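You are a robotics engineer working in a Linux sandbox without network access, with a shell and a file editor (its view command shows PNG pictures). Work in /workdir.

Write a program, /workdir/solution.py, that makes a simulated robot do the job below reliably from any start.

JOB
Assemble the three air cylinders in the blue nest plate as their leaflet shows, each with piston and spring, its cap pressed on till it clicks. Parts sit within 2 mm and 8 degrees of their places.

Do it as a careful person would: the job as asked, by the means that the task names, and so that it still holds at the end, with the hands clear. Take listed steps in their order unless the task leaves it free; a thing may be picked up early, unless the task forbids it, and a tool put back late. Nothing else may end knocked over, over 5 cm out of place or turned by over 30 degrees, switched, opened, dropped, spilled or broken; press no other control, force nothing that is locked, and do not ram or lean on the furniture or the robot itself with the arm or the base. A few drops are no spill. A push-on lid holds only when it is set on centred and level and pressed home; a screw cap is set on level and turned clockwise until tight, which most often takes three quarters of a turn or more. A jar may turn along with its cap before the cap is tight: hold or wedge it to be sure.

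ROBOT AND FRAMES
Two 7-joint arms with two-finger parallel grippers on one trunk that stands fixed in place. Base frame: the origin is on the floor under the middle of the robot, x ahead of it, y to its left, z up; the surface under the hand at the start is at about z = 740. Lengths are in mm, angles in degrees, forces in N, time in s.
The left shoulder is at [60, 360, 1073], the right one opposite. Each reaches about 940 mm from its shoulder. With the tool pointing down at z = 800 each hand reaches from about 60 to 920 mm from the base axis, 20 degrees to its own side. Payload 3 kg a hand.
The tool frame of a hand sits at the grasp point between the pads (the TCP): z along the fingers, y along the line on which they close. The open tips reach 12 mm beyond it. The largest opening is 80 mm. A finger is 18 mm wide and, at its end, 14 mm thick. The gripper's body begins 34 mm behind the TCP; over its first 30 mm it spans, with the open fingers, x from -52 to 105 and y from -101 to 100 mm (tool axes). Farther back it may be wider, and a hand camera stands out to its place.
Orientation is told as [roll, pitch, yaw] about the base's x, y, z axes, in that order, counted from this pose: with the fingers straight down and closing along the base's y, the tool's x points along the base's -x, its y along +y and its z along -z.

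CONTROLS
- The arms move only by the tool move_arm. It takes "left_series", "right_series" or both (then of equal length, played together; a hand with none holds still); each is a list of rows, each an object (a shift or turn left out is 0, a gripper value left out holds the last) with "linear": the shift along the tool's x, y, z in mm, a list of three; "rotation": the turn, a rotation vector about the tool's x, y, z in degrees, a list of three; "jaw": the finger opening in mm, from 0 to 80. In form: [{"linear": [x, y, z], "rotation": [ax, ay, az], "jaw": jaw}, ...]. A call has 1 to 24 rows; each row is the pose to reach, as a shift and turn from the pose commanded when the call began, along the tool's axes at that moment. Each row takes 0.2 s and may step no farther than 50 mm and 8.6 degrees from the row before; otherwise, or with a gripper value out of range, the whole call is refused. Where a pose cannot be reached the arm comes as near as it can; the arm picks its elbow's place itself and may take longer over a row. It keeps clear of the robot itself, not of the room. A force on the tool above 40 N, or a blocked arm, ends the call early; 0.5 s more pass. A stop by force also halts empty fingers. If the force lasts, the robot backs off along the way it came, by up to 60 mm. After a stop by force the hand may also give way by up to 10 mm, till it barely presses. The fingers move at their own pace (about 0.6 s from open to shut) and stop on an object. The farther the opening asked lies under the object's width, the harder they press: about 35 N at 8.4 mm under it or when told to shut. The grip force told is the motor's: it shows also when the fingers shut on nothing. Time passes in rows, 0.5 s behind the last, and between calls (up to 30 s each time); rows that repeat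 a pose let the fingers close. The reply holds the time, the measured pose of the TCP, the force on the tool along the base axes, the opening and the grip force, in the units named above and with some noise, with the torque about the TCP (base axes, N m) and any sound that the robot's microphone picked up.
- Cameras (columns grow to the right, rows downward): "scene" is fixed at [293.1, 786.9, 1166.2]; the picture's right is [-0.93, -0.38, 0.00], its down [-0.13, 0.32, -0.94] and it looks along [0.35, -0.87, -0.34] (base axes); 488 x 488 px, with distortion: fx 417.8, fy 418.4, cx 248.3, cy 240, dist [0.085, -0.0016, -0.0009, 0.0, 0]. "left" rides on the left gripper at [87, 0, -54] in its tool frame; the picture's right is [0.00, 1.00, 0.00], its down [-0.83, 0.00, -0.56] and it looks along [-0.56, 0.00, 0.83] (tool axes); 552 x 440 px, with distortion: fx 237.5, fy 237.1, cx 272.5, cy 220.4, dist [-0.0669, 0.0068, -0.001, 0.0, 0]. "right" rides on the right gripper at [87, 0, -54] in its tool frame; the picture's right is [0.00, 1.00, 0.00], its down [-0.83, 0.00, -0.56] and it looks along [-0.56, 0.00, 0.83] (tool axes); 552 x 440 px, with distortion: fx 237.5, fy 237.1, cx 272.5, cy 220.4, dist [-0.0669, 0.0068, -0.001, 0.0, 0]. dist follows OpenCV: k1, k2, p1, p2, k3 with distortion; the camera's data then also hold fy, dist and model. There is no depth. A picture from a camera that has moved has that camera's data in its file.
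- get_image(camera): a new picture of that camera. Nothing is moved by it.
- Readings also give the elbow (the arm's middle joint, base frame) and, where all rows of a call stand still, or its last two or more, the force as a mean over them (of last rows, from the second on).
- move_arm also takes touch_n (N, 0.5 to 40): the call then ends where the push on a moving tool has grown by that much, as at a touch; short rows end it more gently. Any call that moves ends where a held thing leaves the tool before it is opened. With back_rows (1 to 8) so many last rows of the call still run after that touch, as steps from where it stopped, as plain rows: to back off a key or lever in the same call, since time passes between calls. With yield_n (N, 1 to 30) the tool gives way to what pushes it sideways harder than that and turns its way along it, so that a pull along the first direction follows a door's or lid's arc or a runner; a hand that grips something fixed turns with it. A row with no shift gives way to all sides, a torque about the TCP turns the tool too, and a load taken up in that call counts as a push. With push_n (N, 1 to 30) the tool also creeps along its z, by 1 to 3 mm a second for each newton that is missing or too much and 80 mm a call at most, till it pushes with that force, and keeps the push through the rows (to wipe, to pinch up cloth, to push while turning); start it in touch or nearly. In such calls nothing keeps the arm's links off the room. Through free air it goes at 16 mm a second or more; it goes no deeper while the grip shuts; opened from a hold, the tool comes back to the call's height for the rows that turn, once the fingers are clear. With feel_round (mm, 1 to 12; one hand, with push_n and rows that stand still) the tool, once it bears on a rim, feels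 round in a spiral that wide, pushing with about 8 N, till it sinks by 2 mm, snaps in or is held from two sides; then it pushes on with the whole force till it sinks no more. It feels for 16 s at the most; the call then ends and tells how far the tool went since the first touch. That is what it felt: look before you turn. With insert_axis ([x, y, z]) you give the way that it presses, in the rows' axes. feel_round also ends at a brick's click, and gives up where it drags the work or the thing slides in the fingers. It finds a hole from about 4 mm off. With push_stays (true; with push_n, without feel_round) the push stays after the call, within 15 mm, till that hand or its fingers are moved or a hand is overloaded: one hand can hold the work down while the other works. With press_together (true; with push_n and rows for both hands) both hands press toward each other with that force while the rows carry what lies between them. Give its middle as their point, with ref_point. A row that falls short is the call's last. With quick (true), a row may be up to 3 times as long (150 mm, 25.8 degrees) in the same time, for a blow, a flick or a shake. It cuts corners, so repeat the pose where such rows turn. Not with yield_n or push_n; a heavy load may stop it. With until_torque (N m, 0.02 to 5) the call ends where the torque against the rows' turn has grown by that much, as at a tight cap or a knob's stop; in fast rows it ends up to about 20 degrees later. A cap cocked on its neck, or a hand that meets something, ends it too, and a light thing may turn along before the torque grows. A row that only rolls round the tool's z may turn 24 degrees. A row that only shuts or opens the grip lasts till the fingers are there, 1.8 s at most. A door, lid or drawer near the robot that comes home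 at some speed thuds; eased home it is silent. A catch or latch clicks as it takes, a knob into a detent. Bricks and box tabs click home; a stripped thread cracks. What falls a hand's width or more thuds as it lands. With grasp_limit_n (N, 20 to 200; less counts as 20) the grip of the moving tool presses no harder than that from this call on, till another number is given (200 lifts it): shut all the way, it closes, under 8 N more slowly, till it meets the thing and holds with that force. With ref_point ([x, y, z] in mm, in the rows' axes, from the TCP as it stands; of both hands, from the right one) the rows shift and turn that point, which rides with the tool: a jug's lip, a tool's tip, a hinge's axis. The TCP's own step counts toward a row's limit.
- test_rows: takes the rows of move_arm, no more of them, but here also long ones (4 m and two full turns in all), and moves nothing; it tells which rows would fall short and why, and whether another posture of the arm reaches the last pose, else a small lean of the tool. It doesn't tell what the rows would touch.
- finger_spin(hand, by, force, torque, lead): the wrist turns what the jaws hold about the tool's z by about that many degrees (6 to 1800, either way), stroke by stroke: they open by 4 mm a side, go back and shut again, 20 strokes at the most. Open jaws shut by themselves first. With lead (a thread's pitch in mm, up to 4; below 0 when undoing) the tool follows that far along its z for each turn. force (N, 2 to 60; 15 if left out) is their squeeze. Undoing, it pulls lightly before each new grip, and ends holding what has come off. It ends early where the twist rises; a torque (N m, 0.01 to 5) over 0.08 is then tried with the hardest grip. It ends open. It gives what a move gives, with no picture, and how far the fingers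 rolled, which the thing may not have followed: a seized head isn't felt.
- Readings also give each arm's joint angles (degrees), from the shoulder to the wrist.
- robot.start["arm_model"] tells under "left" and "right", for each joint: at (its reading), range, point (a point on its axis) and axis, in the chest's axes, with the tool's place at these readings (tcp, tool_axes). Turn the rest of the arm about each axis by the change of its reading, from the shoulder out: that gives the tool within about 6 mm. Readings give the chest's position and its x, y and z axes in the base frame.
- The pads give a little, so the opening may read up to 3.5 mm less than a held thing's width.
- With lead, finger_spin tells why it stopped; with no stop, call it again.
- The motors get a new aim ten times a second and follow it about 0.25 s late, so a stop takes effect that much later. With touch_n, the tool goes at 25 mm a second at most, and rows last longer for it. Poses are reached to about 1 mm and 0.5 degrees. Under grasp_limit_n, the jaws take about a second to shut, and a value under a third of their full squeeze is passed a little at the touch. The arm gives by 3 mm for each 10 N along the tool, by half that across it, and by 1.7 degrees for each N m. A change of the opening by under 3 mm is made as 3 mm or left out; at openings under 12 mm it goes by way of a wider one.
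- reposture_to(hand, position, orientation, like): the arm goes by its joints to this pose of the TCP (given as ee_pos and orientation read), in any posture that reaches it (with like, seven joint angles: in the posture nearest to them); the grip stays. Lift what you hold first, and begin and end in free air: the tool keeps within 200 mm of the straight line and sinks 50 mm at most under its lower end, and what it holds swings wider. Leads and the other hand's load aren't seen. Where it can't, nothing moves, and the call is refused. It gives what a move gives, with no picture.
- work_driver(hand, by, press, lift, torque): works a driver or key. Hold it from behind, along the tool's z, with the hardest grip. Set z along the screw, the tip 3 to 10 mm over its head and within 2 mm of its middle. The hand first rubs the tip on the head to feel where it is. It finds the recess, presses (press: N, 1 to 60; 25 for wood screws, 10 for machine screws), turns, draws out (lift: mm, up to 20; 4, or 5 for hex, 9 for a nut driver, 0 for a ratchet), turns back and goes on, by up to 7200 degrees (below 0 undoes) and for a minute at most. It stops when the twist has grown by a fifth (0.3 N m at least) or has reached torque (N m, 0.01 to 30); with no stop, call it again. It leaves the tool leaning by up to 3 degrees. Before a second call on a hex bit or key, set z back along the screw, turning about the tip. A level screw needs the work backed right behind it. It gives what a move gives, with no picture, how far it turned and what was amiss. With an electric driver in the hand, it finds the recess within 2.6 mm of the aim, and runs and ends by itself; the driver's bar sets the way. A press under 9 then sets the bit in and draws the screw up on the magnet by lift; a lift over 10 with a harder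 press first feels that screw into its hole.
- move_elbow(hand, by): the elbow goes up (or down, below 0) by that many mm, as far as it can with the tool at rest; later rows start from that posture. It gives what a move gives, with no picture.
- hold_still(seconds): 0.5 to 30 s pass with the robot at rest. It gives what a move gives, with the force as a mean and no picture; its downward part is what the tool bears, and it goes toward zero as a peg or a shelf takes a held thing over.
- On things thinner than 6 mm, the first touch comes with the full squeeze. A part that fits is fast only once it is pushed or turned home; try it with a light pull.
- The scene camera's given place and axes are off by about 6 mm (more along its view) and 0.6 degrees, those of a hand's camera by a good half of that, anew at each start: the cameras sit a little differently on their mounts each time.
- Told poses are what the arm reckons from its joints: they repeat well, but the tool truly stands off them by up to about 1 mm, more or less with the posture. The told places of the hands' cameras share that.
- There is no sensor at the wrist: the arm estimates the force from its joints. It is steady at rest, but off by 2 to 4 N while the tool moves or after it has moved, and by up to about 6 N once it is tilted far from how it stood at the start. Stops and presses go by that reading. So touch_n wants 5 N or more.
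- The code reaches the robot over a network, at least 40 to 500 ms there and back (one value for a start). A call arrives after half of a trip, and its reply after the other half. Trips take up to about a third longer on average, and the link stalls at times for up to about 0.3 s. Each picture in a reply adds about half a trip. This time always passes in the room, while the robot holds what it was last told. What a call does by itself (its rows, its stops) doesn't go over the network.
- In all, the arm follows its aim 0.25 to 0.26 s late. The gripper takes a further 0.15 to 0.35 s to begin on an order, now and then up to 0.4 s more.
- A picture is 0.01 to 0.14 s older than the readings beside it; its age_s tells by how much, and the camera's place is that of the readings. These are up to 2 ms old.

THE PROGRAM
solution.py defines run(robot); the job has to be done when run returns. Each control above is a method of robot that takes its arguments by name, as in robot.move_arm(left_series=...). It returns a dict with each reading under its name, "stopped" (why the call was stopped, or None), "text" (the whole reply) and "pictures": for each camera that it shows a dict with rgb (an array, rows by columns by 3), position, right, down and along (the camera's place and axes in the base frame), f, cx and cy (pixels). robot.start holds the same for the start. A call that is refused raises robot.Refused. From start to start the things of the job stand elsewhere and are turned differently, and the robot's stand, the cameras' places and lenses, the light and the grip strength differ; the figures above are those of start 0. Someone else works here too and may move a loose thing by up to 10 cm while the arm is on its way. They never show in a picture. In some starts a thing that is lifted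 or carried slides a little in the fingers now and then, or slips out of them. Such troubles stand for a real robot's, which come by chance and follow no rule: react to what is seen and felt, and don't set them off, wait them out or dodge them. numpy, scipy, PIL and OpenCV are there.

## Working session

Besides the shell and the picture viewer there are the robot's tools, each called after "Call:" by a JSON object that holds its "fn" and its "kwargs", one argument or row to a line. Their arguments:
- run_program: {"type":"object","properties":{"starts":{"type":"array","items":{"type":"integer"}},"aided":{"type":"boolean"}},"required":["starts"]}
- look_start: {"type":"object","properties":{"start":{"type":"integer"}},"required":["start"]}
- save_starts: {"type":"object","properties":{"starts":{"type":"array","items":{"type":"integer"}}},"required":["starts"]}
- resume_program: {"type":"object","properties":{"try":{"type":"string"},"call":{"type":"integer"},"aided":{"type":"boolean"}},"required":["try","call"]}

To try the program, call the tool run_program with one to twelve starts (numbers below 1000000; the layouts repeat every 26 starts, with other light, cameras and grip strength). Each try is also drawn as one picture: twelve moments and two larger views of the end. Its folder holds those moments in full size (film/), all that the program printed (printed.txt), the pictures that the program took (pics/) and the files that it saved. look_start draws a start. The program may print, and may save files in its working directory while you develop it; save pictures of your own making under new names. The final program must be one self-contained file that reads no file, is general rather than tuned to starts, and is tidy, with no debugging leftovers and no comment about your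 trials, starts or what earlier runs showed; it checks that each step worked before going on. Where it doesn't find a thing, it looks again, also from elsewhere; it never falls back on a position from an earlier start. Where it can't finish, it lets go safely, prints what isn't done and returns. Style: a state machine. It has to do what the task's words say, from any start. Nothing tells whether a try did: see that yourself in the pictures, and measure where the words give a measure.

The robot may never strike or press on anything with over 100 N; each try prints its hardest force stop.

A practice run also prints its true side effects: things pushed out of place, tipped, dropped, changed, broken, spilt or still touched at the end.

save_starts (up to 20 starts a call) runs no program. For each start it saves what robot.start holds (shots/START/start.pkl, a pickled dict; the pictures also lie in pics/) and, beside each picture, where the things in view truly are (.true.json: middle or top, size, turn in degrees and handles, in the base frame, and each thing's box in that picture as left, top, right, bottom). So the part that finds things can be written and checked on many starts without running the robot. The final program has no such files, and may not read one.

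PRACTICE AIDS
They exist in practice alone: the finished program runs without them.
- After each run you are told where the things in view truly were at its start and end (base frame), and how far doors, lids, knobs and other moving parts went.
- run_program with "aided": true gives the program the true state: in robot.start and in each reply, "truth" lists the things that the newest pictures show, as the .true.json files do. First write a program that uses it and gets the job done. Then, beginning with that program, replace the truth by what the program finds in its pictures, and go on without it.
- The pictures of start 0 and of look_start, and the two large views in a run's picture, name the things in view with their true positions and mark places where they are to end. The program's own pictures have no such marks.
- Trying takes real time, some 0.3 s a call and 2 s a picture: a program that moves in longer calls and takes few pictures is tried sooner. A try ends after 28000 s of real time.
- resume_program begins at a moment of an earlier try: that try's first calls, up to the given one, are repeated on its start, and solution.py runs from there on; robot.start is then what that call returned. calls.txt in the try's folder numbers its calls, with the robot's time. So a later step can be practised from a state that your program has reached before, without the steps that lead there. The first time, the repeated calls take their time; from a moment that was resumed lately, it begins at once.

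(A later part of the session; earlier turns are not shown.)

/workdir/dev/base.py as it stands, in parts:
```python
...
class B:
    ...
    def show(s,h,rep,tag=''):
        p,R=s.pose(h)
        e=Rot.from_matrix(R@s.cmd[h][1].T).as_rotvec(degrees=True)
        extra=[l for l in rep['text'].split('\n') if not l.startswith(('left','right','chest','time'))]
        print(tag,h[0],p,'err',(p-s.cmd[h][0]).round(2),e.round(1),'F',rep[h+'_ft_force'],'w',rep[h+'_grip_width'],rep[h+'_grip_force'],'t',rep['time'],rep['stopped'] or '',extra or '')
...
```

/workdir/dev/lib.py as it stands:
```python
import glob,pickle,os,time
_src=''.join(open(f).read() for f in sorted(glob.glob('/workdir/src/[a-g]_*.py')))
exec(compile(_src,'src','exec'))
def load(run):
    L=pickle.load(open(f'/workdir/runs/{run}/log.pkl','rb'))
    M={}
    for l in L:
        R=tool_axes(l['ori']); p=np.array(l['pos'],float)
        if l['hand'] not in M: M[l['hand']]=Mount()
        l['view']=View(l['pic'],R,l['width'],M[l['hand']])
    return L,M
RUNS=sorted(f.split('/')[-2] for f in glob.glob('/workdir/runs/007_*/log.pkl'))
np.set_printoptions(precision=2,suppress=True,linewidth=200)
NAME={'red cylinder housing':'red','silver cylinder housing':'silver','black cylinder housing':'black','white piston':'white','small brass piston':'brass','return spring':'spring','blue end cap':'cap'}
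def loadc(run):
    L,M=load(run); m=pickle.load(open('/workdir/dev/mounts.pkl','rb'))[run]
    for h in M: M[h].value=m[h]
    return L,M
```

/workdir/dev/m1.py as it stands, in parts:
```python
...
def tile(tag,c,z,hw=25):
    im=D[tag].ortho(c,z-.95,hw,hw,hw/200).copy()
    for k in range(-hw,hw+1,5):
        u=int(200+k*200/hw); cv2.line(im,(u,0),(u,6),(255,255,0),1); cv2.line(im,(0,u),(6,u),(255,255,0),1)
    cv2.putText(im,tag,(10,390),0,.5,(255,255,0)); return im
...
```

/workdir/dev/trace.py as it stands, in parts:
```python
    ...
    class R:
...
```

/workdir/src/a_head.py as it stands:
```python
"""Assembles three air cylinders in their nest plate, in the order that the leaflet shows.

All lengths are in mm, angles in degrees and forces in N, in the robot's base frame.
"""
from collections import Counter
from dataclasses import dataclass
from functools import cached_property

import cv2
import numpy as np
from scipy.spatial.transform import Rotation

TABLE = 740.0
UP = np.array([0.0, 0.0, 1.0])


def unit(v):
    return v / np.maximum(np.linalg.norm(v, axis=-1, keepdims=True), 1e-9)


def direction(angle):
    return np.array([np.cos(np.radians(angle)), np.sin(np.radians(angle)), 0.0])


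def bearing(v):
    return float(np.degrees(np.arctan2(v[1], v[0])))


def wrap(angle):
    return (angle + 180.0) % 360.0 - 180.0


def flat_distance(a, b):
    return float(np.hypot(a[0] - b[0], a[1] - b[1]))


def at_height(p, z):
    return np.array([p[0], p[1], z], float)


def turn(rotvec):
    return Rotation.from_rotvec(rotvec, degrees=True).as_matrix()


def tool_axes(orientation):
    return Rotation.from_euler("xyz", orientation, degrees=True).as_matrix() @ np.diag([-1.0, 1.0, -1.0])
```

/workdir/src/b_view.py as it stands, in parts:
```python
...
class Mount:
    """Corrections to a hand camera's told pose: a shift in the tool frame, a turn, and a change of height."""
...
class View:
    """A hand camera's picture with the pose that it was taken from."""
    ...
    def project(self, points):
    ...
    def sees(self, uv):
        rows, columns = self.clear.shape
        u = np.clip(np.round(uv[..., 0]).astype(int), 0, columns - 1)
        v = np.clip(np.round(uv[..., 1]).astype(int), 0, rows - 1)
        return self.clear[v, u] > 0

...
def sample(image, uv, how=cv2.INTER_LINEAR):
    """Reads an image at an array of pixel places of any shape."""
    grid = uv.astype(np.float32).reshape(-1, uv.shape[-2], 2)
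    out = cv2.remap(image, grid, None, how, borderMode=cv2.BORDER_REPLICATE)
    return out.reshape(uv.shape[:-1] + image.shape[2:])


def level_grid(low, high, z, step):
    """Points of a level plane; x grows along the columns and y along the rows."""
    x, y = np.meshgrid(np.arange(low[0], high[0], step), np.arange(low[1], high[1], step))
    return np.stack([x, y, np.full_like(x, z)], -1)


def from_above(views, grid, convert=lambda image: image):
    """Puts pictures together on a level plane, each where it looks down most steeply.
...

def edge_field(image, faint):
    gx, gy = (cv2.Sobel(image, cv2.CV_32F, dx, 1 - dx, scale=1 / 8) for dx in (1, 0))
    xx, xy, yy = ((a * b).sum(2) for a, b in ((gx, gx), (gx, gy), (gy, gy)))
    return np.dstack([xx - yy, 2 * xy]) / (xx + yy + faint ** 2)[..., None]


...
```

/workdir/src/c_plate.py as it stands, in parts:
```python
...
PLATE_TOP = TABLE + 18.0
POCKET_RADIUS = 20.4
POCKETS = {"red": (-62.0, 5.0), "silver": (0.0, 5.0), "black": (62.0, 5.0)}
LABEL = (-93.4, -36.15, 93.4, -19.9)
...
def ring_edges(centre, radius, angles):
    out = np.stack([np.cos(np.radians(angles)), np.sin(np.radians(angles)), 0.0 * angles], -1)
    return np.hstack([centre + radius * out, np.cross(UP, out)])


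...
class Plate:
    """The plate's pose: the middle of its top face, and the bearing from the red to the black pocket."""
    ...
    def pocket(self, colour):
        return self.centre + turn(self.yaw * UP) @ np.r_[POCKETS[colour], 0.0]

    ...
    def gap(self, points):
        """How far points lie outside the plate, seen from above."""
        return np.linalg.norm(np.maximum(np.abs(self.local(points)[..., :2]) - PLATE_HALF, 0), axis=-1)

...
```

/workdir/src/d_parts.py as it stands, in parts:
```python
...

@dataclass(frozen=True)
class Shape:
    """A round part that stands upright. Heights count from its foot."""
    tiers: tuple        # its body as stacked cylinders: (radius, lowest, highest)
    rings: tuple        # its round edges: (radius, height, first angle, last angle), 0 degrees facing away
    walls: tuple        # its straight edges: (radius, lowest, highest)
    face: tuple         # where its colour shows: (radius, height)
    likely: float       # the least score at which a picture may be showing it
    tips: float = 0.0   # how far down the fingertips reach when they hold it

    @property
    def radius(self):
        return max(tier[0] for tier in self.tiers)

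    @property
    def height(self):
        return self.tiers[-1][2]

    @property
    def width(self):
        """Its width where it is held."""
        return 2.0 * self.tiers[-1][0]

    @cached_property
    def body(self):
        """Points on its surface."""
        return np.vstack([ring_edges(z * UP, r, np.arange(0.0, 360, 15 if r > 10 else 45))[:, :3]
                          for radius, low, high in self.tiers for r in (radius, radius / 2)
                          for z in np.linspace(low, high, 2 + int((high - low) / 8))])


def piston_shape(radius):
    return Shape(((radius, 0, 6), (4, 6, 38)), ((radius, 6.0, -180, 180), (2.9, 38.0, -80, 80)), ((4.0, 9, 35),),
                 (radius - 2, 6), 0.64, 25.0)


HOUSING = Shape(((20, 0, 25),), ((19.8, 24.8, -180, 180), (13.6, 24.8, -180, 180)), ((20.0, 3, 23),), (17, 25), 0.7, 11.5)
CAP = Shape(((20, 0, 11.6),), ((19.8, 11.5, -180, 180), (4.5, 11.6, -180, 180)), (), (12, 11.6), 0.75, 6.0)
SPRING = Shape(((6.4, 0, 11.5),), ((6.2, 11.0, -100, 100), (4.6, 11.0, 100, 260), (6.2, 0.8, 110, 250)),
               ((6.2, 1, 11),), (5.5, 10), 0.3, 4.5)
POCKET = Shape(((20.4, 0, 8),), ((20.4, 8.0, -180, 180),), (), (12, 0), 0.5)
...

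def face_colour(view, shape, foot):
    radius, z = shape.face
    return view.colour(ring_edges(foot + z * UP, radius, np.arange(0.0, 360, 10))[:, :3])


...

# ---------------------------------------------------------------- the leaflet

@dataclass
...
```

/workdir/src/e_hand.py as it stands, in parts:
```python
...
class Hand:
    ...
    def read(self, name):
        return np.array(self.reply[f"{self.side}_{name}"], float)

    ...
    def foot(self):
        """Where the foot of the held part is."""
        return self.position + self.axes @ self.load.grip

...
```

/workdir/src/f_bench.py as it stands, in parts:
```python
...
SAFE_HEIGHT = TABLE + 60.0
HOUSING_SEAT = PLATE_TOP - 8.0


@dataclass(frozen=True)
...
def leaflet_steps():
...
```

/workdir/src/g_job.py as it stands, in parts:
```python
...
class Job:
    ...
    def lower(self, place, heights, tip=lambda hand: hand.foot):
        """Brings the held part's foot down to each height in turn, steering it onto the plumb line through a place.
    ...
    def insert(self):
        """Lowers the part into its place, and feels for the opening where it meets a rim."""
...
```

View /tmp/s.png

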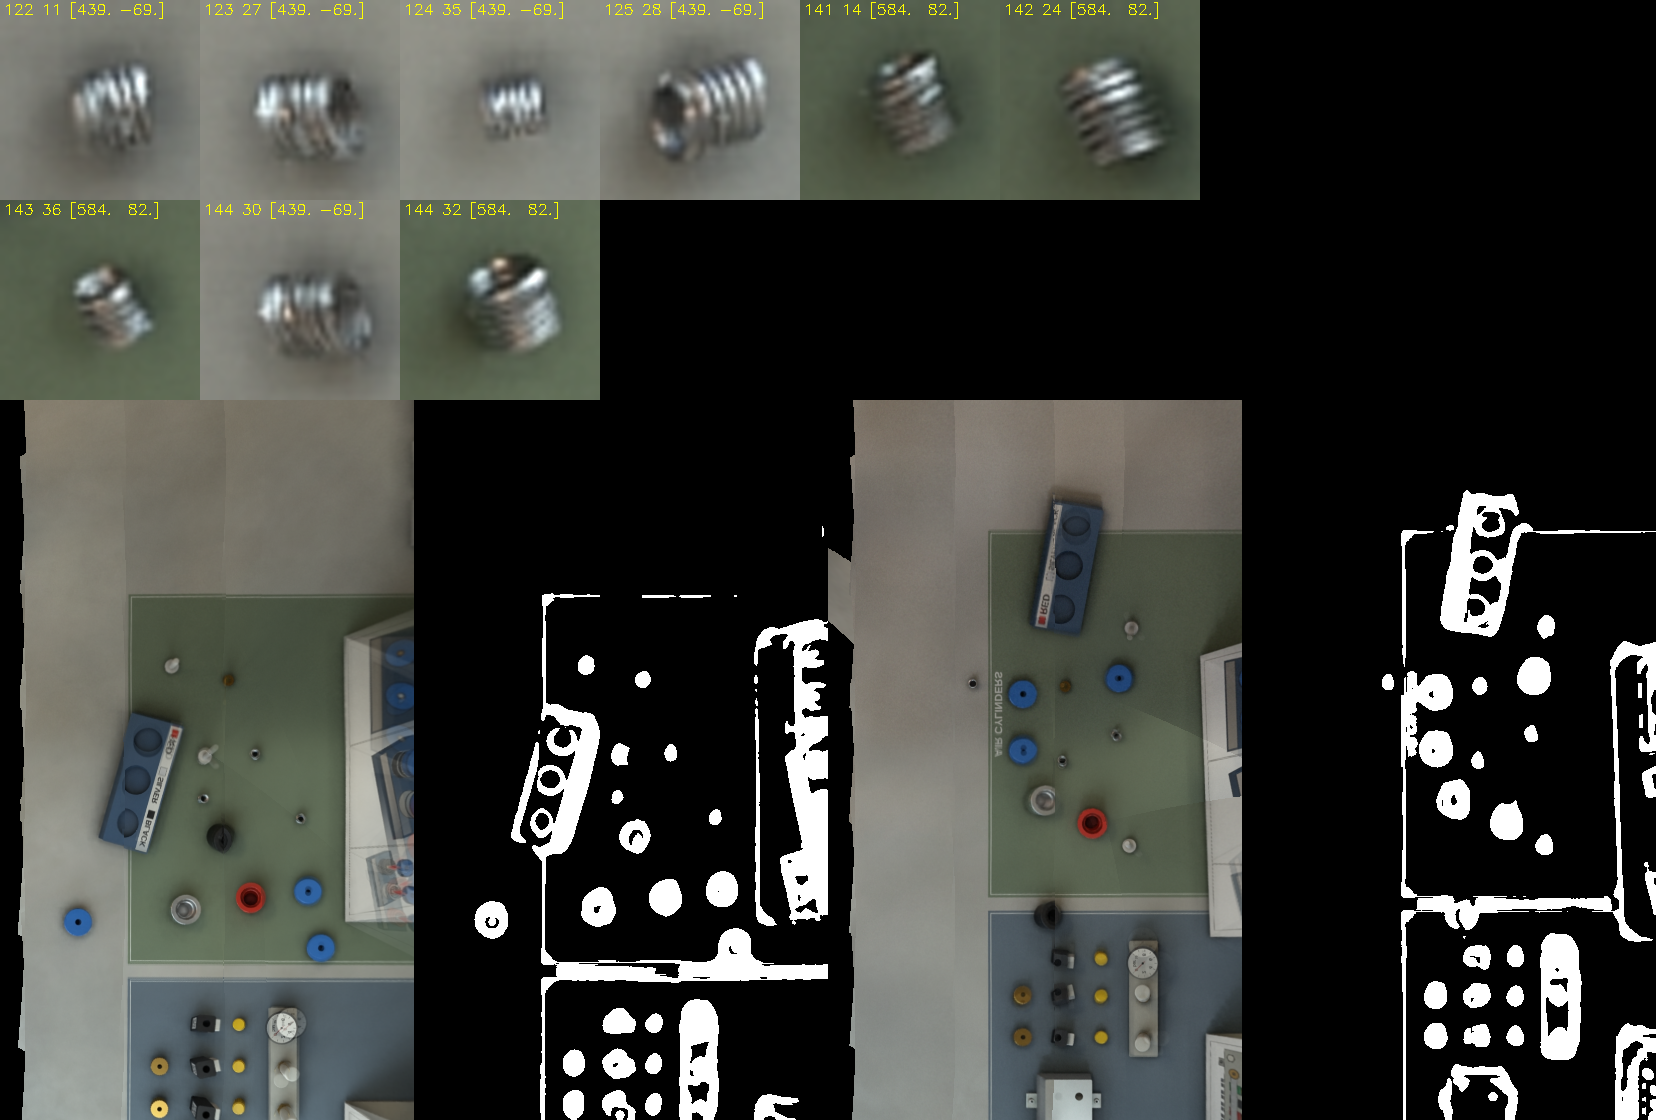

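```bash
cd /workdir; python3 - <<'E'
def sub(path,old,new):
    s=open(path).read(); assert s.count(old)==1,(path,old,s.count(old)); open(path,'w').write(s.replace(old,new))
d='src/d_parts.py'
s=open(d).read()
a=s.index('@dataclass(frozen=True)\nclass Shape'); b=s.index('def face_colour')
s=s[:a]+'''@dataclass(frozen=True)
class Shape:
    """A round part. Heights count from its foot, as it stands upright."""
    tiers: tuple            # its body as stacked cylinders: (radius, lowest, highest)
    rings: tuple            # the round edges seen from above: (radius, height, first and last angle from the far side)
    likely: float           # the least score at which a picture may be showing it
    walls: tuple = ()       # its straight edges: (radius, lowest, highest)
    face: tuple = ()        # where its colour shows: (radius, height)
    hollows: tuple = ()     # its bores: (radius, height of the floor)
    lines: tuple = ()       # round edges other than the rims of the tiers: (radius, height)
    tips: float = 0.0       # how far down the fingertips reach when they hold it
    lying: float = 90.0     # its tilt when it lies on its side
    steady: float = 30.0    # the tilt from which it rocks back onto its foot

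    @property
    def radius(self):
        return max(tier[0] for tier in self.tiers)

    @property
    def height(self):
        return self.tiers[-1][2]

    @property
    def width(self):
        """Its width where it is held."""
        return 2.0 * self.tiers[-1][0]

    @cached_property
    def body(self):
        """Points on its surface."""
        return np.vstack([ring_edges(z * UP, r, np.arange(0.0, 360, 15 if r > 10 else 45))[:, :3]
                          for radius, low, high in self.tiers for r in (radius, radius / 2)
                          for z in np.linspace(low, high, 2 + int((high - low) / 8))])

    @cached_property
    def contour(self):
        """All its edges for a camera on the side of +x: points, tangents, and the length that each point shows.

        The lengths come in one row for every 5 degrees between the part's axis and the line of sight.
        """
        edges, lengths = [], []
        for radius, z in [(r, z) for r, *ends in self.tiers for z in ends] + list(self.lines):
            count = int(6 + radius)
            edges += list(ring_edges(z * UP, radius - 0.2, (np.arange(count) + 0.5) * 360 / count))
            lengths += [2 * np.pi * radius / count] * count
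        for radius, low, high in self.tiers:
            count = max(2, int((high - low) / 3.5))
            edges += [(0, side * radius, low + (k + 0.5) * (high - low) / count, *UP)
                      for side in (-1, 1) for k in range(count)]
            lengths += [(high - low) / count] * 2 * count
        points, tangents = np.hsplit(np.array(edges), 2)
        sights = np.array([direction(angle)[[1, 2, 0]] for angle in range(0, 181, 5)])[:, None]
        probes = points + np.array([1, 2, 4, 7, 11, 16])[:, None, None, None] * sights
        radii, heights = np.hypot(probes[..., 0], probes[..., 1]), probes[..., 2]
        hidden = np.any([(radii < r - 0.3) & (heights > low) & (heights < high) for r, low, high in self.tiers], (0, 1))
        return points, tangents, ~hidden * np.linalg.norm(np.cross(sights, tangents), axis=-1) * lengths


def piston_shape(radius, lying, steady):
    return Shape(((radius, 0, 6), (4, 6, 38)), ((radius, 6.0, -180, 180), (2.9, 38.0, -80, 80)), 0.64,
                 walls=((4.0, 9, 35),), face=(radius - 2, 6), tips=25.0, lying=lying, steady=steady)


HOUSING = Shape(((20, 0, 25),), ((19.8, 24.8, -180, 180), (13.6, 24.8, -180, 180)), 0.7, walls=((20.0, 3, 23),),
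                face=(17, 25), hollows=((13.6, 21), (10, 3)), lines=((13.8, 25),), tips=11.5)
CAP = Shape(((13.3, 0, 3.5), (20, 3.5, 11.6)), ((19.8, 11.5, -180, 180), (4.5, 11.6, -180, 180)), 0.75,
            face=(12, 11.6), hollows=((4.5, 0),), lines=((4.7, 0), (4.7, 11.6)), tips=6.0)
SPRING = Shape(((6.4, 0, 11.5),), ((6.2, 11.0, -100, 100), (4.6, 11.0, 100, 260), (6.2, 0.8, 110, 250)), 0.3,
               walls=((6.2, 1, 11),), face=(5.5, 10), hollows=((4.6, 0),), lines=((6.4, 3), (6.4, 5.75), (6.4, 8.5)),
               tips=4.5)
POCKET = Shape(((20.4, 0, 8),), ((20.4, 8.0, -180, 180),), 0.5)
SHAPES = {"red": HOUSING, "silver": HOUSING, "black": HOUSING, "cap": CAP, "spring": SPRING,
          "white": piston_shape(10, 100.5, 28), "brass": piston_shape(8, 97.0, 20)}


def frames(axes, toward=np.array([0.8, 0.6, 0.01])):
    """Right-handed frames, as rows: the third is the given axis, the first points as near as it can to `toward`."""
    second = unit(np.cross(axes, toward))
    return np.stack([np.cross(second, axes), second, axes], -2)


def tilt_of(axes):
    return np.degrees(np.arccos(np.clip(axes[..., 2], -1, 1)))


@dataclass(eq=False)
class Part:
    kind: str
    foot: np.ndarray
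    score: float = 1.0
    axis: np.ndarray = field(default_factory=UP.copy)

    @property
    def shape(self):
        return SHAPES[self.kind]

    @property
    def middle(self):
        return self.foot + self.shape.height / 2 * self.axis

    @property
    def body(self):
        return self.foot + self.shape.body @ frames(self.axis)

    @property
    def fallen(self):
        return tilt_of(self.axis) > 1 or self.foot[2] > TABLE + 1


def colour_fits(kind, colour):
    red, blue, light = colour[..., 0] / colour[..., 1], colour[..., 2] / colour[..., 1], colour.mean(-1)
    grey = (0.75 < red) & (red < 1.5) & (0.68 < blue) & (blue < 1.2)
    return {"red": (red > 1.8) & (blue > 0.5), "cap": (blue > 1.25) & (red < 0.8),
            "brass": (red > 1.05) & (blue < 0.62), "black": grey & (light < 85), "silver": grey & (light > 80),
            "white": grey & (light > 80), "spring": grey}[kind]


'''+s[b:]
s=s.replace('''# ---------------------------------------------------------------- the leaflet
''','''# ---------------------------------------------------------------- fallen parts

class Relief:
    """The height of the table, the plate and the upright parts around a place: what a fallen part may rest on."""

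    def __init__(self, centre, plate, parts):
        self.corner = centre[:2] - 220
        grid = level_grid(self.corner, self.corner + 440, 0.0, 1.0)
        heights = np.where(plate.gap(grid) > 0, TABLE, PLATE_TOP)
        for colour in POCKETS:
            heights[np.linalg.norm((grid - plate.pocket(colour))[..., :2], axis=-1) < POCKET_RADIUS] = HOUSING_SEAT
        for part in parts:
            radii, top = np.linalg.norm((grid - part.foot)[..., :2], axis=-1), np.full_like(heights, -100)
            for radius, *_, z in part.shape.tiers + part.shape.hollows:
                top[radii < radius] = z
            heights = np.maximum(heights, part.foot[2] + top)
        self.heights = cv2.erode(heights.astype(np.float32), np.ones((3, 3), np.uint8))

    def under(self, points):
        return sample(self.heights, points[..., :2] - self.corner, cv2.INTER_NEAREST)

    def settle(self, shape, middles, axes):
        """Brings poses to rest: on level ground as the part can stay there, else just on what is under it."""
        def lay(axes):
            points = middles[:, None] + (shape.body - shape.height / 2 * UP) @ frames(axes)
            ground = self.under(points)
            return np.ptp(ground, axis=1) < 1, np.max(ground - points[..., 2], axis=1)

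        stable = np.array([0.0, shape.lying] + [180.0] * (shape.width == 2 * shape.radius))
        tilts = np.radians(stable[np.argmin(np.abs(tilt_of(axes)[:, None] - stable), axis=1)])[:, None]
        laid = np.sin(tilts) * unit(axes * [1, 1, 0]) + np.cos(tilts) * UP
        (level, sunk), (_, leaning) = lay(laid), lay(axes)
        lift = np.where(level, sunk, np.clip(0.0, leaning - 1, leaning + 3))
        return middles + lift[:, None] * UP, np.where(level[:, None], laid, axes)


def contour_evidence(views, shape, relief, middles, axes):
    """For each pose, the length of contour that the pictures bear out and the length that they should show."""
    points, tangents, lengths = shape.contour
    borne = shown = 0.0
    for view in views:
        sight = unit(view.eye - middles)
        frame = frames(axes, sight)
        edge = middles[:, None] + (points - shape.height / 2 * UP) @ frame
        uv = view.project(edge)
        along = unit(tangents @ (view.project(middles[:, None] + frame) - view.project(middles)[:, None]))
        grain = sample(view.grain, uv)
        fit = grain[..., 0] * (along[..., 1] ** 2 - along[..., 0] ** 2) - 2 * grain[..., 1] * np.prod(along, -1)
        polar = np.degrees(np.arccos(np.clip(np.sum(sight * axes, 1), -1, 1)))
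        nearer = edge + 7 * sight[:, None]
        weight = lengths[np.round(polar / 5).astype(int)] * view.sees(uv) * (nearer[..., 2] > relief.under(nearer))
        borne, shown = borne + np.sum(weight * fit, 1), shown + weight.sum(1)
    return borne, shown


def colour_share(views, kind, middles, axes):
    """For each pose, how much of what the pictures show there has the part's colour (0 to 1)."""
    shape = SHAPES[kind]
    core = np.vstack([ring_edges((low + k * (high - low) - shape.height / 2) * UP, 0.6 * radius,
                                 np.array([0.0, 120, 240]) + 120 * k)[:, :3]
                      for radius, low, high in shape.tiers for k in (0.25, 0.75)])
    fitting = seen = 0.0
    for view in views:
        uv = view.project(middles[:, None] + core @ frames(axes))
        visible = view.sees(uv)
        fitting += np.sum(colour_fits(kind, sample(view.smooth, uv) + 1) * visible, 1)
        seen += visible.sum(1)
    return fitting / np.maximum(seen, 1.5 * len(core))


def find_fallen(views, kind, relief, spots):
    """The pose with its middle over one of these spots that explains the pictures best.

    Many poses are drawn at random; the better ones are then shaken by less and less, each keeping what improves it.
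    """
    shape, rng = SHAPES[kind], np.random.default_rng(0)

    def in_batches(work, middles, axes):
        results = [work(middles[k:k + 4000], axes[k:k + 4000]) for k in range(0, len(axes), 4000)]
        return [np.concatenate(column) for column in zip(*results)]

    def settle(middles, axes):
        middles, axes = relief.settle(shape, middles, axes)
        return middles, axes, colour_share(views, kind, middles, axes)

    def weigh(middles, axes):
        borne, shown = contour_evidence(views, shape, relief, middles, axes)
        return (borne - 0.2 * shown) / np.sqrt(shown + 30), borne / (shown + 30)

    count = min(40 * len(spots) + 3000, 160000)
    middles, axes, share = in_batches(settle, spots[rng.integers(len(spots), size=count)]
                                      + rng.uniform(-1, 1, (count, 3)), unit(rng.normal(size=(count, 3))))
    kept = np.argsort(-np.minimum(share, 0.7), kind="stable")[:40000]
    middles, axes, share = middles[kept], axes[kept], share[kept]
    merit, score = in_batches(weigh, middles, axes)
    poses = [middles, axes, merit * np.minimum(share, 0.6), score, share]
    for number, brood, shake in ((2000, 4, 2.0), (800, 8, 1.6), (300, 15, 1.2), (100, 30, 0.9), (40, 50, 0.7),
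                                 (10, 100, 0.5), (3, 200, 0.3), (1, 300, 0.2)):
        kept = np.argsort(-poses[2])[:number]
        noise = shake * rng.normal(size=(2, len(kept), brood, 3)) * (np.arange(brood) > 0)[:, None]
        middles, axes, share = in_batches(settle, (poses[0][kept, None] + noise[0]).reshape(-1, 3),
                                          unit(poses[1][kept, None] + noise[1] / 12).reshape(-1, 3))
        merit, score = in_batches(weigh, middles, axes)
        merit *= np.minimum(share, 0.6)
        best = np.arange(len(kept)) * brood + merit.reshape(-1, brood).argmax(1)
        poses = [column[best] for column in (middles, axes, merit, score, share)]
    middle, axis, _, score, share = (column[0] for column in poses)
    return Part(kind, middle - shape.height / 2 * axis, score * min(share / 0.5, 1), axis)


# ---------------------------------------------------------------- the leaflet
''')
open(d,'w').write(s)
sub('src/a_head.py','from dataclasses import dataclass','from dataclasses import dataclass, field')
sub('src/c_plate.py','''POCKET_RADIUS = 20.4
''','''HOUSING_SEAT = PLATE_TOP - 8.0
POCKET_RADIUS = 20.4
''')
sub('src/f_bench.py','''HOUSING_SEAT = PLATE_TOP - 8.0
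''','')
E
cat > dev/t_fall.py <<'E'
import sys; sys.path.insert(0,'dev')
from lib import *
def view(l):
    m=Mount(); m.value=l['mount']; return View(l['pic'],tool_axes(l['ori']),l['width'],m)
def draw(v,part,size=32,scale=4):
    u,w=np.round(v.project(part.middle)).astype(int)
    im=cv2.copyMakeBorder(v.rgb,200,200,200,200,0)[np.clip(w,-100,540)+200-size:np.clip(w,-100,540)+200+size,np.clip(u,-100,650)+200-size:np.clip(u,-100,650)+200+size,::-1]
    im=cv2.resize(im,None,fx=scale,fy=scale,interpolation=cv2.INTER_CUBIC)
    p,t,l=part.shape.contour; s=unit(v.eye-part.middle); f=frames(part.axis,s)
    wt=l[int(round(np.degrees(np.arccos(s@part.axis))/5))]
    for q in (v.project(part.foot+p[wt>0]@f)-[u-size,w-size]+.5)*scale: cv2.circle(im,tuple(q.astype(int)),1,(255,0,255),-1)
    return im
if __name__=='__main__':
    L=pickle.load(open('runs/010_start8/log.pkl','rb'))
    rows=[]
    for ids,c in ((range(122,127),(425,-60)),(range(141,146),(559,89))):
        vs=[view(L[i]) for i in ids]; plate=Plate(*L[ids[-1]]['plate']); c=np.array([*c,TABLE])
        st=leaflet_steps()[:6]
        parts=[Part(s.kind,at_height(plate.pocket(s.colour),s.seat)) for s in st]+[Part('spring',np.array([671,52,740.]))]
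        rel=Relief(c,plate,parts)
        g=level_grid(c[:2]-110,c[:2]+110,TABLE+3,1.5)
        cl=cv2.blur(from_above(vs,g,stand_out)[...,0],(5,5))>0.3
        spots=g[cl|(plate.gap(g)<15)]
        for kind in ('spring','white','brass','cap','silver','black','red'):
            t=time.time(); p=find_fallen(vs,kind,rel,spots)
            print(kind,len(spots),p.middle,'tilt %.0f bearing %.0f score %.2f'%(tilt_of(p.axis),bearing(p.axis),p.score),'%.1fs'%(time.time()-t))
            if kind=='spring': rows.append(np.hstack([draw(v,p) for v in vs]))
    cv2.imwrite('/tmp/s.png',np.vstack(rows))
E
python3 dev/t_fall.py
```

```text
spring 2555 [438.3  -66.67 745.75] tilt 0 bearing 0 score 0.43 3.7s
white 2555 [440.04 -69.65 759.  ] tilt 0 bearing 0 score 0.40 4.9s
brass 2555 [501.95  37.39 792.71] tilt 155 bearing 93 score 0.05 4.8s
cap 2555 [478.33   9.6  769.4 ] tilt 101 bearing -168 score 0.30 7.3s
silver 2555 [507.21  41.3  813.03] tilt 132 bearing -153 score 0.42 5.2s
black 2555 [506.44 -19.4  760.  ] tilt 90 bearing 102 score 0.30 5.0s
red 2555 [508.55  32.42 778.84] tilt 167 bearing 11 score 0.57 5.4s
spring 12484 [513.47 140.31 762.93] tilt 162 bearing -27 score 0.61 4.0s
white 12484 [495.38 103.76 761.41] tilt 104 bearing -176 score 0.36 5.5s
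brass 12484 [477.31 150.26 759.  ] tilt 0 bearing 0 score 0.56 5.3s
cap 12484 [473.91 177.19 760.  ] tilt 90 bearing 104 score 0.47 7.4s
silver 12484 [494.1   87.95 752.5 ] tilt 0 bearing 0 score 0.60 5.8s
black 12484 [479.94 151.51 752.5 ] tilt 0 bearing 0 score 0.59 5.2s
red 12484 [513.26  24.77 752.5 ] tilt 0 bearing 0 score 0.62 5.3s
```

View /tmp/s.png

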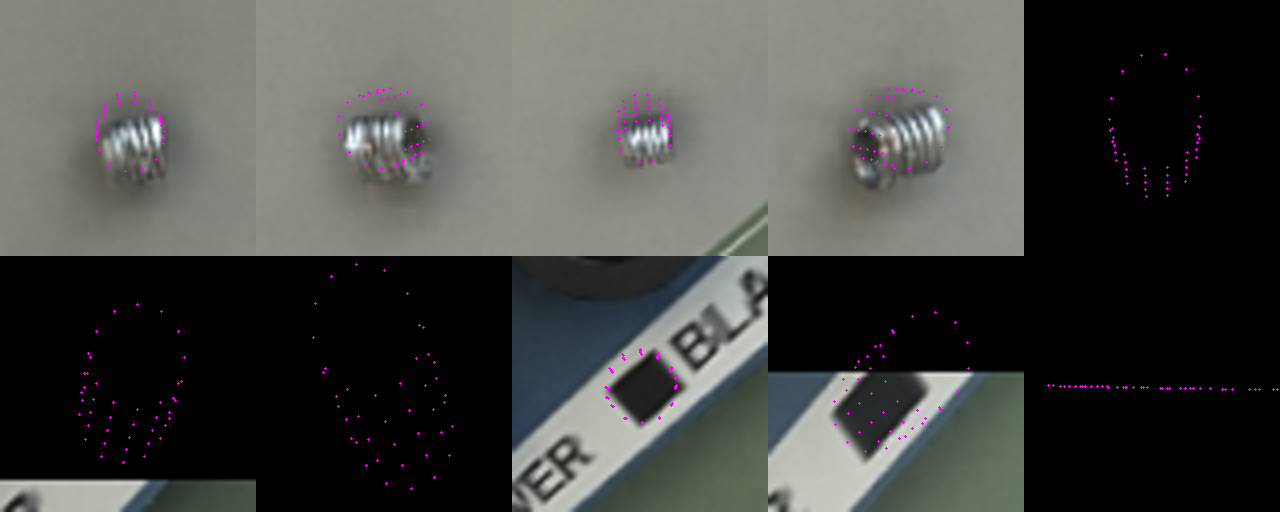

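```bash
cd /workdir; cat > dev/t_fall2.py <<'E'
import sys; sys.path.insert(0,'dev')
from t_fall import *
L=pickle.load(open('runs/010_start8/log.pkl','rb'))
rows=[]
for ids,c in ((range(122,126),(439.5,-69)),(range(141,145),(585,83))):
    vs=[view(L[i]) for i in ids]; plate=Plate(*L[121]['plate']); c=np.array([*c,TABLE])
    rel=Relief(c,plate,[])
    g=level_grid(c[:2]-4,c[:2]+4,746.4,0.5).reshape(-1,3)
    res=[]
    for a in list(range(0,180,15))+[None]:
        ax=np.tile(UP if a is None else direction(a),(len(g),1))
        b,s=contour_evidence(vs,SPRING,rel,g,ax); k=np.argmax(b/s)
        res.append((b[k]/s[k],a,g[k],ax[0],s[k]))
    print(' '.join('%s:%.2f'%(r[1],r[0]) for r in res)); r=max(res[:-1],key=lambda r:r[0]); print(r,res[-1])
    p=Part('spring',r[2]-5.75*r[3],1,r[3])
    rows.append(np.hstack([draw(v,p,16,8) for v in vs]))
cv2.imwrite('/tmp/s.png',np.vstack(rows))
E
python3 dev/t_fall2.py
```

```text
0:0.26 15:0.20 30:0.16 45:0.11 60:0.10 75:0.14 90:0.18 105:0.24 120:0.30 135:0.32 150:0.35 165:0.30 None:0.43
(np.float64(0.34654347591839163), 150, array([439.5, -67. , 746.4]), array([-0.87,  0.5 ,  0.  ]), np.float64(424.55080131076215)) (np.float64(0.43426097439556666), None, array([438.5, -66.5, 746.4]), array([0., 0., 1.]), np.float64(502.4923130424253))
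0:0.13 15:0.13 30:0.14 45:0.20 60:0.25 75:0.26 90:0.27 105:0.25 120:0.21 135:0.14 150:0.12 165:0.14 None:0.39
(np.float64(0.27144463624816373), 90, array([586.5,  84.5, 746.4]), array([0., 1., 0.]), np.float64(421.33662434556334)) (np.float64(0.392913204123926), None, array([585.5,  86.5, 746.4]), array([0., 0., 1.]), np.float64(495.70346040260733))
```

View /tmp/s.png

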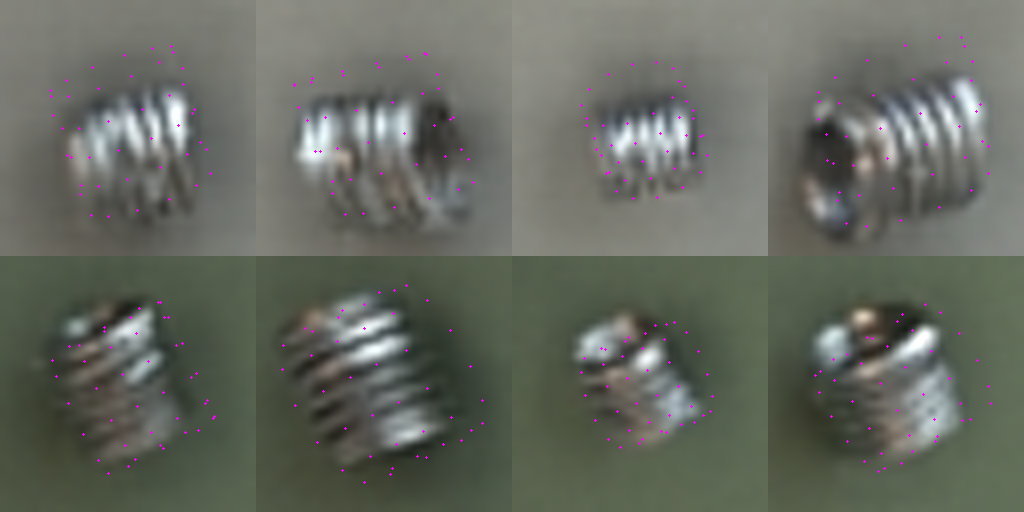

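```bash
cd /workdir; python3 - <<'E'
def sub(path,old,new):
    s=open(path).read(); assert s.count(old)==1,(path,old,s.count(old)); open(path,'w').write(s.replace(old,new))
b='src/b_view.py'
sub(b,'''    @property
    def tcp(self):''','''    @cached_property
    def texture(self):
        """The same for fine stripes as well as edges, as a mean over each pixel's neighbours."""
        return edge_field(np.log(self.rgb.astype(np.float32) + 25), 0.04, spread=0.8)

    @property
    def tcp(self):''')
sub(b,'''def edge_field(image, faint):
    gx, gy = (cv2.Sobel(image, cv2.CV_32F, dx, 1 - dx, scale=1 / 8) for dx in (1, 0))
    xx, xy, yy = ((a * b).sum(2) for a, b in ((gx, gx), (gx, gy), (gy, gy)))
''','''def edge_field(image, faint, spread=0.1):
    gx, gy = (cv2.Sobel(image, cv2.CV_32F, dx, 1 - dx, scale=1 / 8) for dx in (1, 0))
    xx, xy, yy = (cv2.GaussianBlur((a * b).sum(2), (0, 0), spread) for a, b in ((gx, gx), (gx, gy), (gy, gy)))
''')
sub('src/d_parts.py','grain = sample(view.grain, uv)\n        fit = grain','grain = sample(view.texture, uv)\n        fit = grain')
E
python3 dev/t_fall2.py
```

```text
0:0.19 15:0.18 30:0.19 45:0.22 60:0.20 75:0.15 90:0.13 105:0.14 120:0.16 135:0.18 150:0.19 165:0.17 None:0.36
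(np.float64(0.21902248654071), 45, array([441. , -69.5, 746.4]), array([0.71, 0.71, 0.  ]), np.float64(421.8521692757686)) (np.float64(0.3615197484876896), None, array([439.5, -67.5, 746.4]), array([0., 0., 1.]), np.float64(502.4923130424253))
0:0.24 15:0.17 30:0.13 45:0.11 60:0.10 75:0.13 90:0.12 105:0.11 120:0.10 135:0.14 150:0.19 165:0.25 None:0.32
(np.float64(0.2516820222241771), 165, array([584.5,  82.5, 746.4]), array([-0.97,  0.26,  0.  ]), np.float64(431.4279935364041)) (np.float64(0.3224010502142875), None, array([585.5,  86. , 746.4]), array([0., 0., 1.]), np.float64(495.70346040260733))
```

View /tmp/s.png

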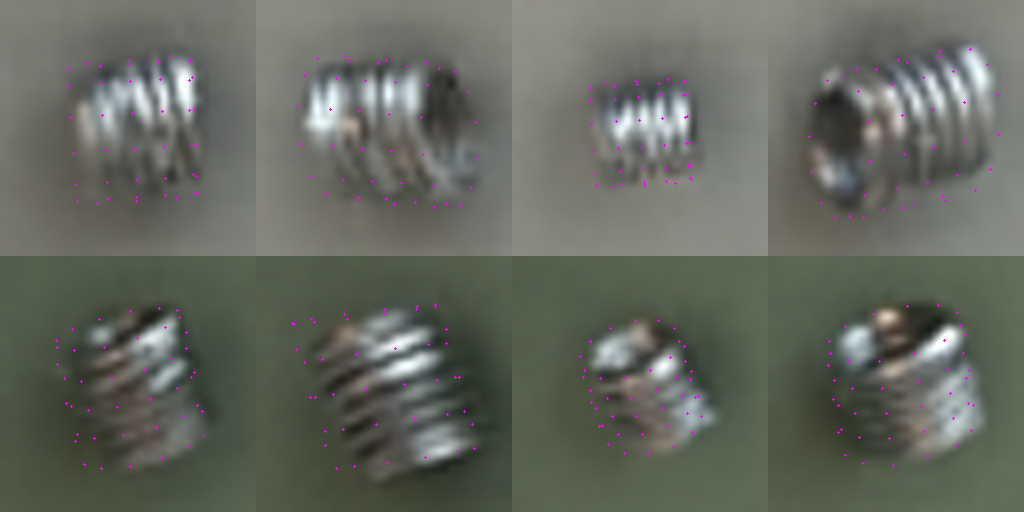

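```bash
cd /workdir; cat > dev/t_fall3.py <<'E'
import sys; sys.path.insert(0,'dev')
from t_fall import *
L=pickle.load(open('runs/010_start8/log.pkl','rb'))
def field(v,hp,faint,spread,kind):
    im=np.log(v.rgb.astype(np.float32).mean(2)+25)
    if hp: im=im-cv2.GaussianBlur(im,(0,0),hp)
    if kind=='grad':
        gx,gy=(cv2.Scharr(im,cv2.CV_32F,dx,1-dx,scale=1/32) for dx in (1,0)); xx,xy,yy=gx*gx,gx*gy,gy*gy
    else:
        im=cv2.GaussianBlur(im,(0,0),0.5)
        a,b,c=(cv2.Sobel(im,cv2.CV_32F,dx,2-dx,scale=1/4) for dx in (2,1,0)); xx,xy,yy=a*a+b*b,b*(a+c),c*c+b*b
    xx,xy,yy=(cv2.GaussianBlur(k,(0,0),spread) for k in (xx,xy,yy))
    return np.dstack([xx-yy,2*xy])/(xx+yy+faint**2)[...,None]
for par in ((0,.025,.8,'grad'),(1.0,.015,.8,'grad'),(1.0,.015,1.2,'grad'),(1.5,.02,1.0,'grad'),(0,.04,.8,'hess'),(0,.04,1.2,'hess')):
  print(par)
  for ids,c in ((range(122,126),(440.5,-69)),(range(141,145),(585,83))):
    vs=[view(L[i]) for i in ids]; plate=Plate(*L[121]['plate']); c=np.array([*c,TABLE])
    for v in vs: v.texture=field(v,*par)
    rel=Relief(c,plate,[])
    g=level_grid(c[:2]-4,c[:2]+4,746.4,0.5).reshape(-1,3)
    res=[]
    for a in list(range(0,180,15))+[None]:
        ax=np.tile(UP if a is None else direction(a),(len(g),1))
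        b,s=contour_evidence(vs,SPRING,rel,g,ax); k=np.argmax(b/s)
        res.append((b[k]/s[k],a,g[k],ax[0],s[k]))
    r=max(res[:-1],key=lambda r:r[0]);print('  ',' '.join('%s:%.2f'%(r[1],r[0]) for r in res),r[2])
E
python3 dev/t_fall3.py
```

```text
(0, 0.025, 0.8, 'grad')
   0:0.17 15:0.16 30:0.18 45:0.21 60:0.21 75:0.16 90:0.14 105:0.14 120:0.15 135:0.17 150:0.18 165:0.15 None:0.35 [441.  -69.5 746.4]
   0:0.24 15:0.18 30:0.14 45:0.12 60:0.10 75:0.12 90:0.10 105:0.09 120:0.07 135:0.12 150:0.18 165:0.25 None:0.32 [584.5  82.5 746.4]
(1.0, 0.015, 0.8, 'grad')
   0:0.05 15:0.13 30:0.22 45:0.33 60:0.33 75:0.23 90:0.13 105:0.06 120:0.00 135:0.02 150:0.02 165:0.03 None:0.22 [441.  -69.  746.4]
   0:0.40 15:0.31 30:0.19 45:0.07 60:0.00 75:-0.00 90:-0.01 105:-0.03 120:0.02 135:0.13 150:0.26 165:0.37 None:0.26 [585.   83.5 746.4]
(1.0, 0.015, 1.2, 'grad')
   0:0.05 15:0.12 30:0.23 45:0.33 60:0.33 75:0.23 90:0.12 105:0.05 120:-0.02 135:-0.01 150:0.00 165:0.01 None:0.21 [441.  -68.  746.4]
   0:0.37 15:0.28 30:0.17 45:0.06 60:-0.02 75:-0.03 90:-0.04 105:-0.05 120:0.00 135:0.12 150:0.24 165:0.34 None:0.22 [585.   83.5 746.4]
(1.5, 0.02, 1.0, 'grad')
   0:0.07 15:0.13 30:0.20 45:0.30 60:0.29 75:0.20 90:0.12 105:0.06 120:0.02 135:0.05 150:0.05 165:0.04 None:0.24 [441.5 -68.5 746.4]
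   0:0.37 15:0.27 30:0.18 45:0.07 60:0.01 75:0.02 90:0.01 105:-0.01 120:0.02 135:0.13 150:0.24 165:0.34 None:0.26 [585.   83.5 746.4]
(0, 0.04, 0.8, 'hess')
   0:0.09 15:0.16 30:0.27 45:0.37 60:0.32 75:0.22 90:0.08 105:-0.01 120:-0.04 135:-0.01 150:0.00 165:0.04 None:0.18 [441.5 -68.5 746.4]
   0:0.37 15:0.26 30:0.12 45:0.01 60:-0.04 75:-0.03 90:-0.04 105:-0.01 120:0.05 135:0.16 150:0.27 165:0.35 None:0.18 [585.5  83.5 746.4]
(0, 0.04, 1.2, 'hess')
   0:0.08 15:0.17 30:0.27 45:0.36 60:0.33 75:0.21 90:0.07 105:-0.02 120:-0.05 135:-0.03 150:-0.01 165:0.02 None:0.17 [441.  -68.5 746.4]
   0:0.35 15:0.25 30:0.12 45:0.01 60:-0.06 75:-0.06 90:-0.05 105:-0.02 120:0.05 135:0.15 150:0.27 165:0.34 None:0.16 [585.5  83.  746.4]
```

```bash
cd /workdir; grep -l test_rows dev/*.py runs/*/solution.py runs/*/calls.txt 2>/dev/null; grep -h -i -E "fall short|would|posture" runs/00[3-6]*/printed.txt | head -5 | cut -c1-400
cat > solution.py <<'E'
import numpy as np
from scipy.spatial.transform import Rotation as R
def ax(o): return R.from_euler("xyz",o,degrees=True).as_matrix()@np.diag([-1.,1,-1])
def run(robot):
    s=robot.start; p=np.array(s['left_ee_pos']); A=ax(s['left_orientation'])
    def row(q,yaw,lean): return dict(linear=((np.array(q)-p)@A).tolist(),rotation=R.from_matrix(A.T@ax((0,-lean,yaw))).as_rotvec(degrees=True).tolist())
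    for q,y,l in (((500,200,760),0,-40),((800,200,760),0,-40),((400,200,760),0,48)):
        r=robot.test_rows(left_series=[row((q[0],q[1],830),y,l),row(q,y,l)]); print({k:v for k,v in r.items() if not k.startswith(('left_','right_','chest'))})
    for x in (400,500,600,700):
      for l in (-60,-40,30,45):
        o=''
        for y in range(-120,121,20):
            r=robot.test_rows(left_series=[row((x,200,830),y,l),row((x,200,760),y,l)]); o+='x' if 'short' in r['text'].replace('No row','').lower() and 'no row' not in r['text'].lower() else '.'
        print(x,l,o)
E
```

```text
runs/006_start5/solution.py
runs/006_start5/calls.txt
{'stopped': None, 'text': 'left hand would fall short: row 1 (row 1: the arm is stretched; short by 221.0 mm and 0.0 degrees; no clear posture reaches the last pose from here)', 'left hand would fall short': 'row 1 (row 1: the arm is stretched; short by 221.0 mm and 0.0 degrees; no clear posture reaches the last pose from here)', 'truth': [{'name': 'blue nest plate', 'centre': [578.0, 190.0, 749.0
{'stopped': None, 'text': 'left hand would fall short: row 1 (row 1: joint 7 at its end (1 is at the shoulder); short by 10.0 mm and 7.0 degrees; another posture of the arm reaches the last pose)', 'left hand would fall short': 'row 1 (row 1: joint 7 at its end (1 is at the shoulder); short by 10.0 mm and 7.0 degrees; another posture of the arm reaches the last pose)', 'truth': [{'name': 'blue nes
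753 0 820 left hand would fall short: row 1 (row 1: the arm is stretched; short by 25.0 mm and 0.0 degrees; no clear pos
753 0 840 left hand would fall short: row 1 (row 1: the arm is stretched; short by 46.0 mm and 0.0 degrees; no clear pos
753 -25 820 left hand would fall short: row 1 (row 1: the arm is stretched; short by 23.0 mm and 0.0 degrees; no clear pos
```

Call:
{"fn": "run_program", "kwargs": {
  "starts": [8],
  "aided": true
}}

```text
start 8: the program ran to its end; ended at 43 s after 211 calls; force stops 0; side effects: none; picture: runs/013_start8/film.png
truly, at the start (base frame, mm): blue nest plate middle [498.0, 93.0, 749.0], turned 105.0 degrees; red cylinder housing middle [664.0, 268.0, 752.0], turned -67.0 degrees; white piston middle [594.0, 54.0, 759.0], turned 60.0 degrees; return spring middle [591.0, 117.0, 746.0], turned -168.0 degrees; silver cylinder housing middle [562.0, 284.0, 752.0], turned 99.0 degrees; white piston middle [546.0, -76.0, 759.0], turned -54.0 degrees; return spring middle [671.0, 51.0, 746.0], turned -88.0 degrees; black cylinder housing middle [619.0, 174.0, 752.0], turned -7.0 degrees; small brass piston middle [631.0, -56.0, 759.0], turned -110.0 degrees; return spring middle [738.0, 146.0, 746.0], turned -87.0 degrees; blue end cap middle [749.0, 255.0, 746.0], turned -175.0 degrees; blue end cap middle [768.0, 339.0, 746.0], turned -101.0 degrees; blue end cap middle [404.0, 302.0, 746.0], turned -87.0 degrees; solenoid coil middle [592.0, 456.0, 754.0], turned -85.0 degrees; brass thumb nut middle [528.0, 515.0, 747.0], turned 90.0 degrees; solenoid coil middle [592.0, 514.0, 754.0], turned -102.0 degrees
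truly, at the end (base frame, mm): blue nest plate middle [498.0, 93.0, 749.0], turned 105.0 degrees; red cylinder housing middle [664.0, 268.0, 752.0], turned -67.0 degrees; white piston middle [594.0, 54.0, 759.0], turned 60.0 degrees; return spring middle [591.0, 117.0, 746.0], turned -168.0 degrees; silver cylinder housing middle [562.0, 284.0, 752.0], turned 99.0 degrees; white piston middle [546.0, -76.0, 759.0], turned -54.0 degrees; return spring middle [671.0, 51.0, 746.0], turned -88.0 degrees; black cylinder housing middle [619.0, 174.0, 752.0], turned -7.0 degrees; small brass piston middle [631.0, -56.0, 759.0], turned -110.0 degrees; return spring middle [738.0, 146.0, 746.0], turned -87.0 degrees; blue end cap middle [749.0, 255.0, 746.0], turned -175.0 degrees; blue end cap middle [768.0, 339.0, 746.0], turned -101.0 degrees; blue end cap middle [404.0, 302.0, 746.0], turned -87.0 degrees; solenoid coil middle [592.0, 456.0, 754.0], turned -85.0 degrees; brass thumb nut middle [528.0, 515.0, 747.0], turned 90.0 degrees; solenoid coil middle [592.0, 514.0, 754.0], turned -102.0 degrees
'centre': [664.0, 268.0, 752.0], 'size': [40.0, 40.0, 25.0], 'yaw': -67.0, 'tilt': 0, 'foot_top_z': [740.0, 765.0]}, {'name': 'white piston', 'centre': [594.0, 54.0, 759.0], 'size': [20.0, 20.0, 38.0], 'yaw': 60.0, 'tilt': 0, 'foot_top_z': [740.0, 778.0]}, {'name': 'return spring', 'centre': [591.0, 117.0, 746.0], 'size': [13.0, 13.0, 12.0], 'yaw': -168.0, 'tilt': 0, 'foot_top_z': [740.0, 751.0]}, {'name': 'silver cylinder housing', 'centre': [562.0, 284.0, 752.0], 'size': [40.0, 40.0, 25.0], 'yaw': 99.0, 'tilt': 0, 'foot_top_z': [740.0, 765.0]}, {'name': 'white piston', 'centre': [546.0, -76.0, 759.0], 'size': [20.0, 20.0, 38.0], 'yaw': -54.0, 'tilt': 0, 'foot_top_z': [740.0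, 778.0]}, {'name': 'return spring', 'centre': [671.0, 51.0, 746.0], 'size': [13.0, 13.0, 12.0], 'yaw': -88.0, 'tilt': 0, 'foot_top_z': [740.0, 751.0]}, {'name': 'black cylinder housing', 'centre': [619.0, 174.0, 752.0], 'size': [40.0, 40.0, 25.0], 'yaw': -7.0, 'tilt': 0, 'foot_top_z': [740.0, 765.0]}, {'name': 'small brass piston', 'centre': [631.0, -56.0, 759.0], 'size': [16.0, 16.0, 38.0], 'yaw': -110.0, 'tilt': 0, 'foot_top_z': [740.0, 778.0]}, {'name': 'return spring', 'centre': [738.0, 146.0, 746.0], 'size': [13.0, 13.0, 12.0], 'yaw': -87.0, 'tilt': 0, 'foot_top_z': [740.0, 751.0]}, {'name': 'blue end cap', 'centre': [749.0, 255.0, 746.0], 'size': [40.0, 40.0, 12.0], 'yaw': -175.0, 'tilt': 0, 'foot_top_z': [740.0, 752.0]}, {'name': 'blue end cap', 'centre': [768.0, 339.0, 746.0], 'size': [40.0, 40.0, 12.0], 'yaw': -101.0, 'tilt': 0, 'foot_top_z': [740.0, 752.0]}, {'name': 'blue end cap', 'centre': [404.0, 302.0, 746.0], 'size': [40.0, 40.0, 12.0], 'yaw': -87.0, 'tilt': 0, 'foot_top_z': [740.0, 752.0]}, {'name': 'solenoid coil', 'centre': [592.0, 456.0, 754.0], 'size': [22.0, 33.0, 28.0], 'yaw': -85.0, 'tilt': 0, 'foot_top_z': [740.0, 768.0]}, {'name': 'brass thumb nut', 'centre': [528.0, 515.0, 747.0], 'size': [25.0, 24.0, 15.0], 'yaw': 90.0, 'tilt': 0, 'foot_top_z': [740.0, 755.0]}, {'name': 'solenoid coil', 'centre': [592.0, 514.0, 754.0], 'size': [22.0, 33.0, 28.0], 'yaw': -102.0, 'tilt': 0, 'foot_top_z': [740.0, 768.0]}], 'pictures': {}}
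400 -60 .............
400 -40 .............
400 30 .............
400 45 .....x.......
500 -60 .............
500 -40 .............
500 30 .............
500 45 .............
600 -60 .............
600 -40 .............
600 30 .............
600 45 .............
700 -60 ...xxxxxx....
700 -40 .....xx......
700 30 .............
700 45 ............x
```

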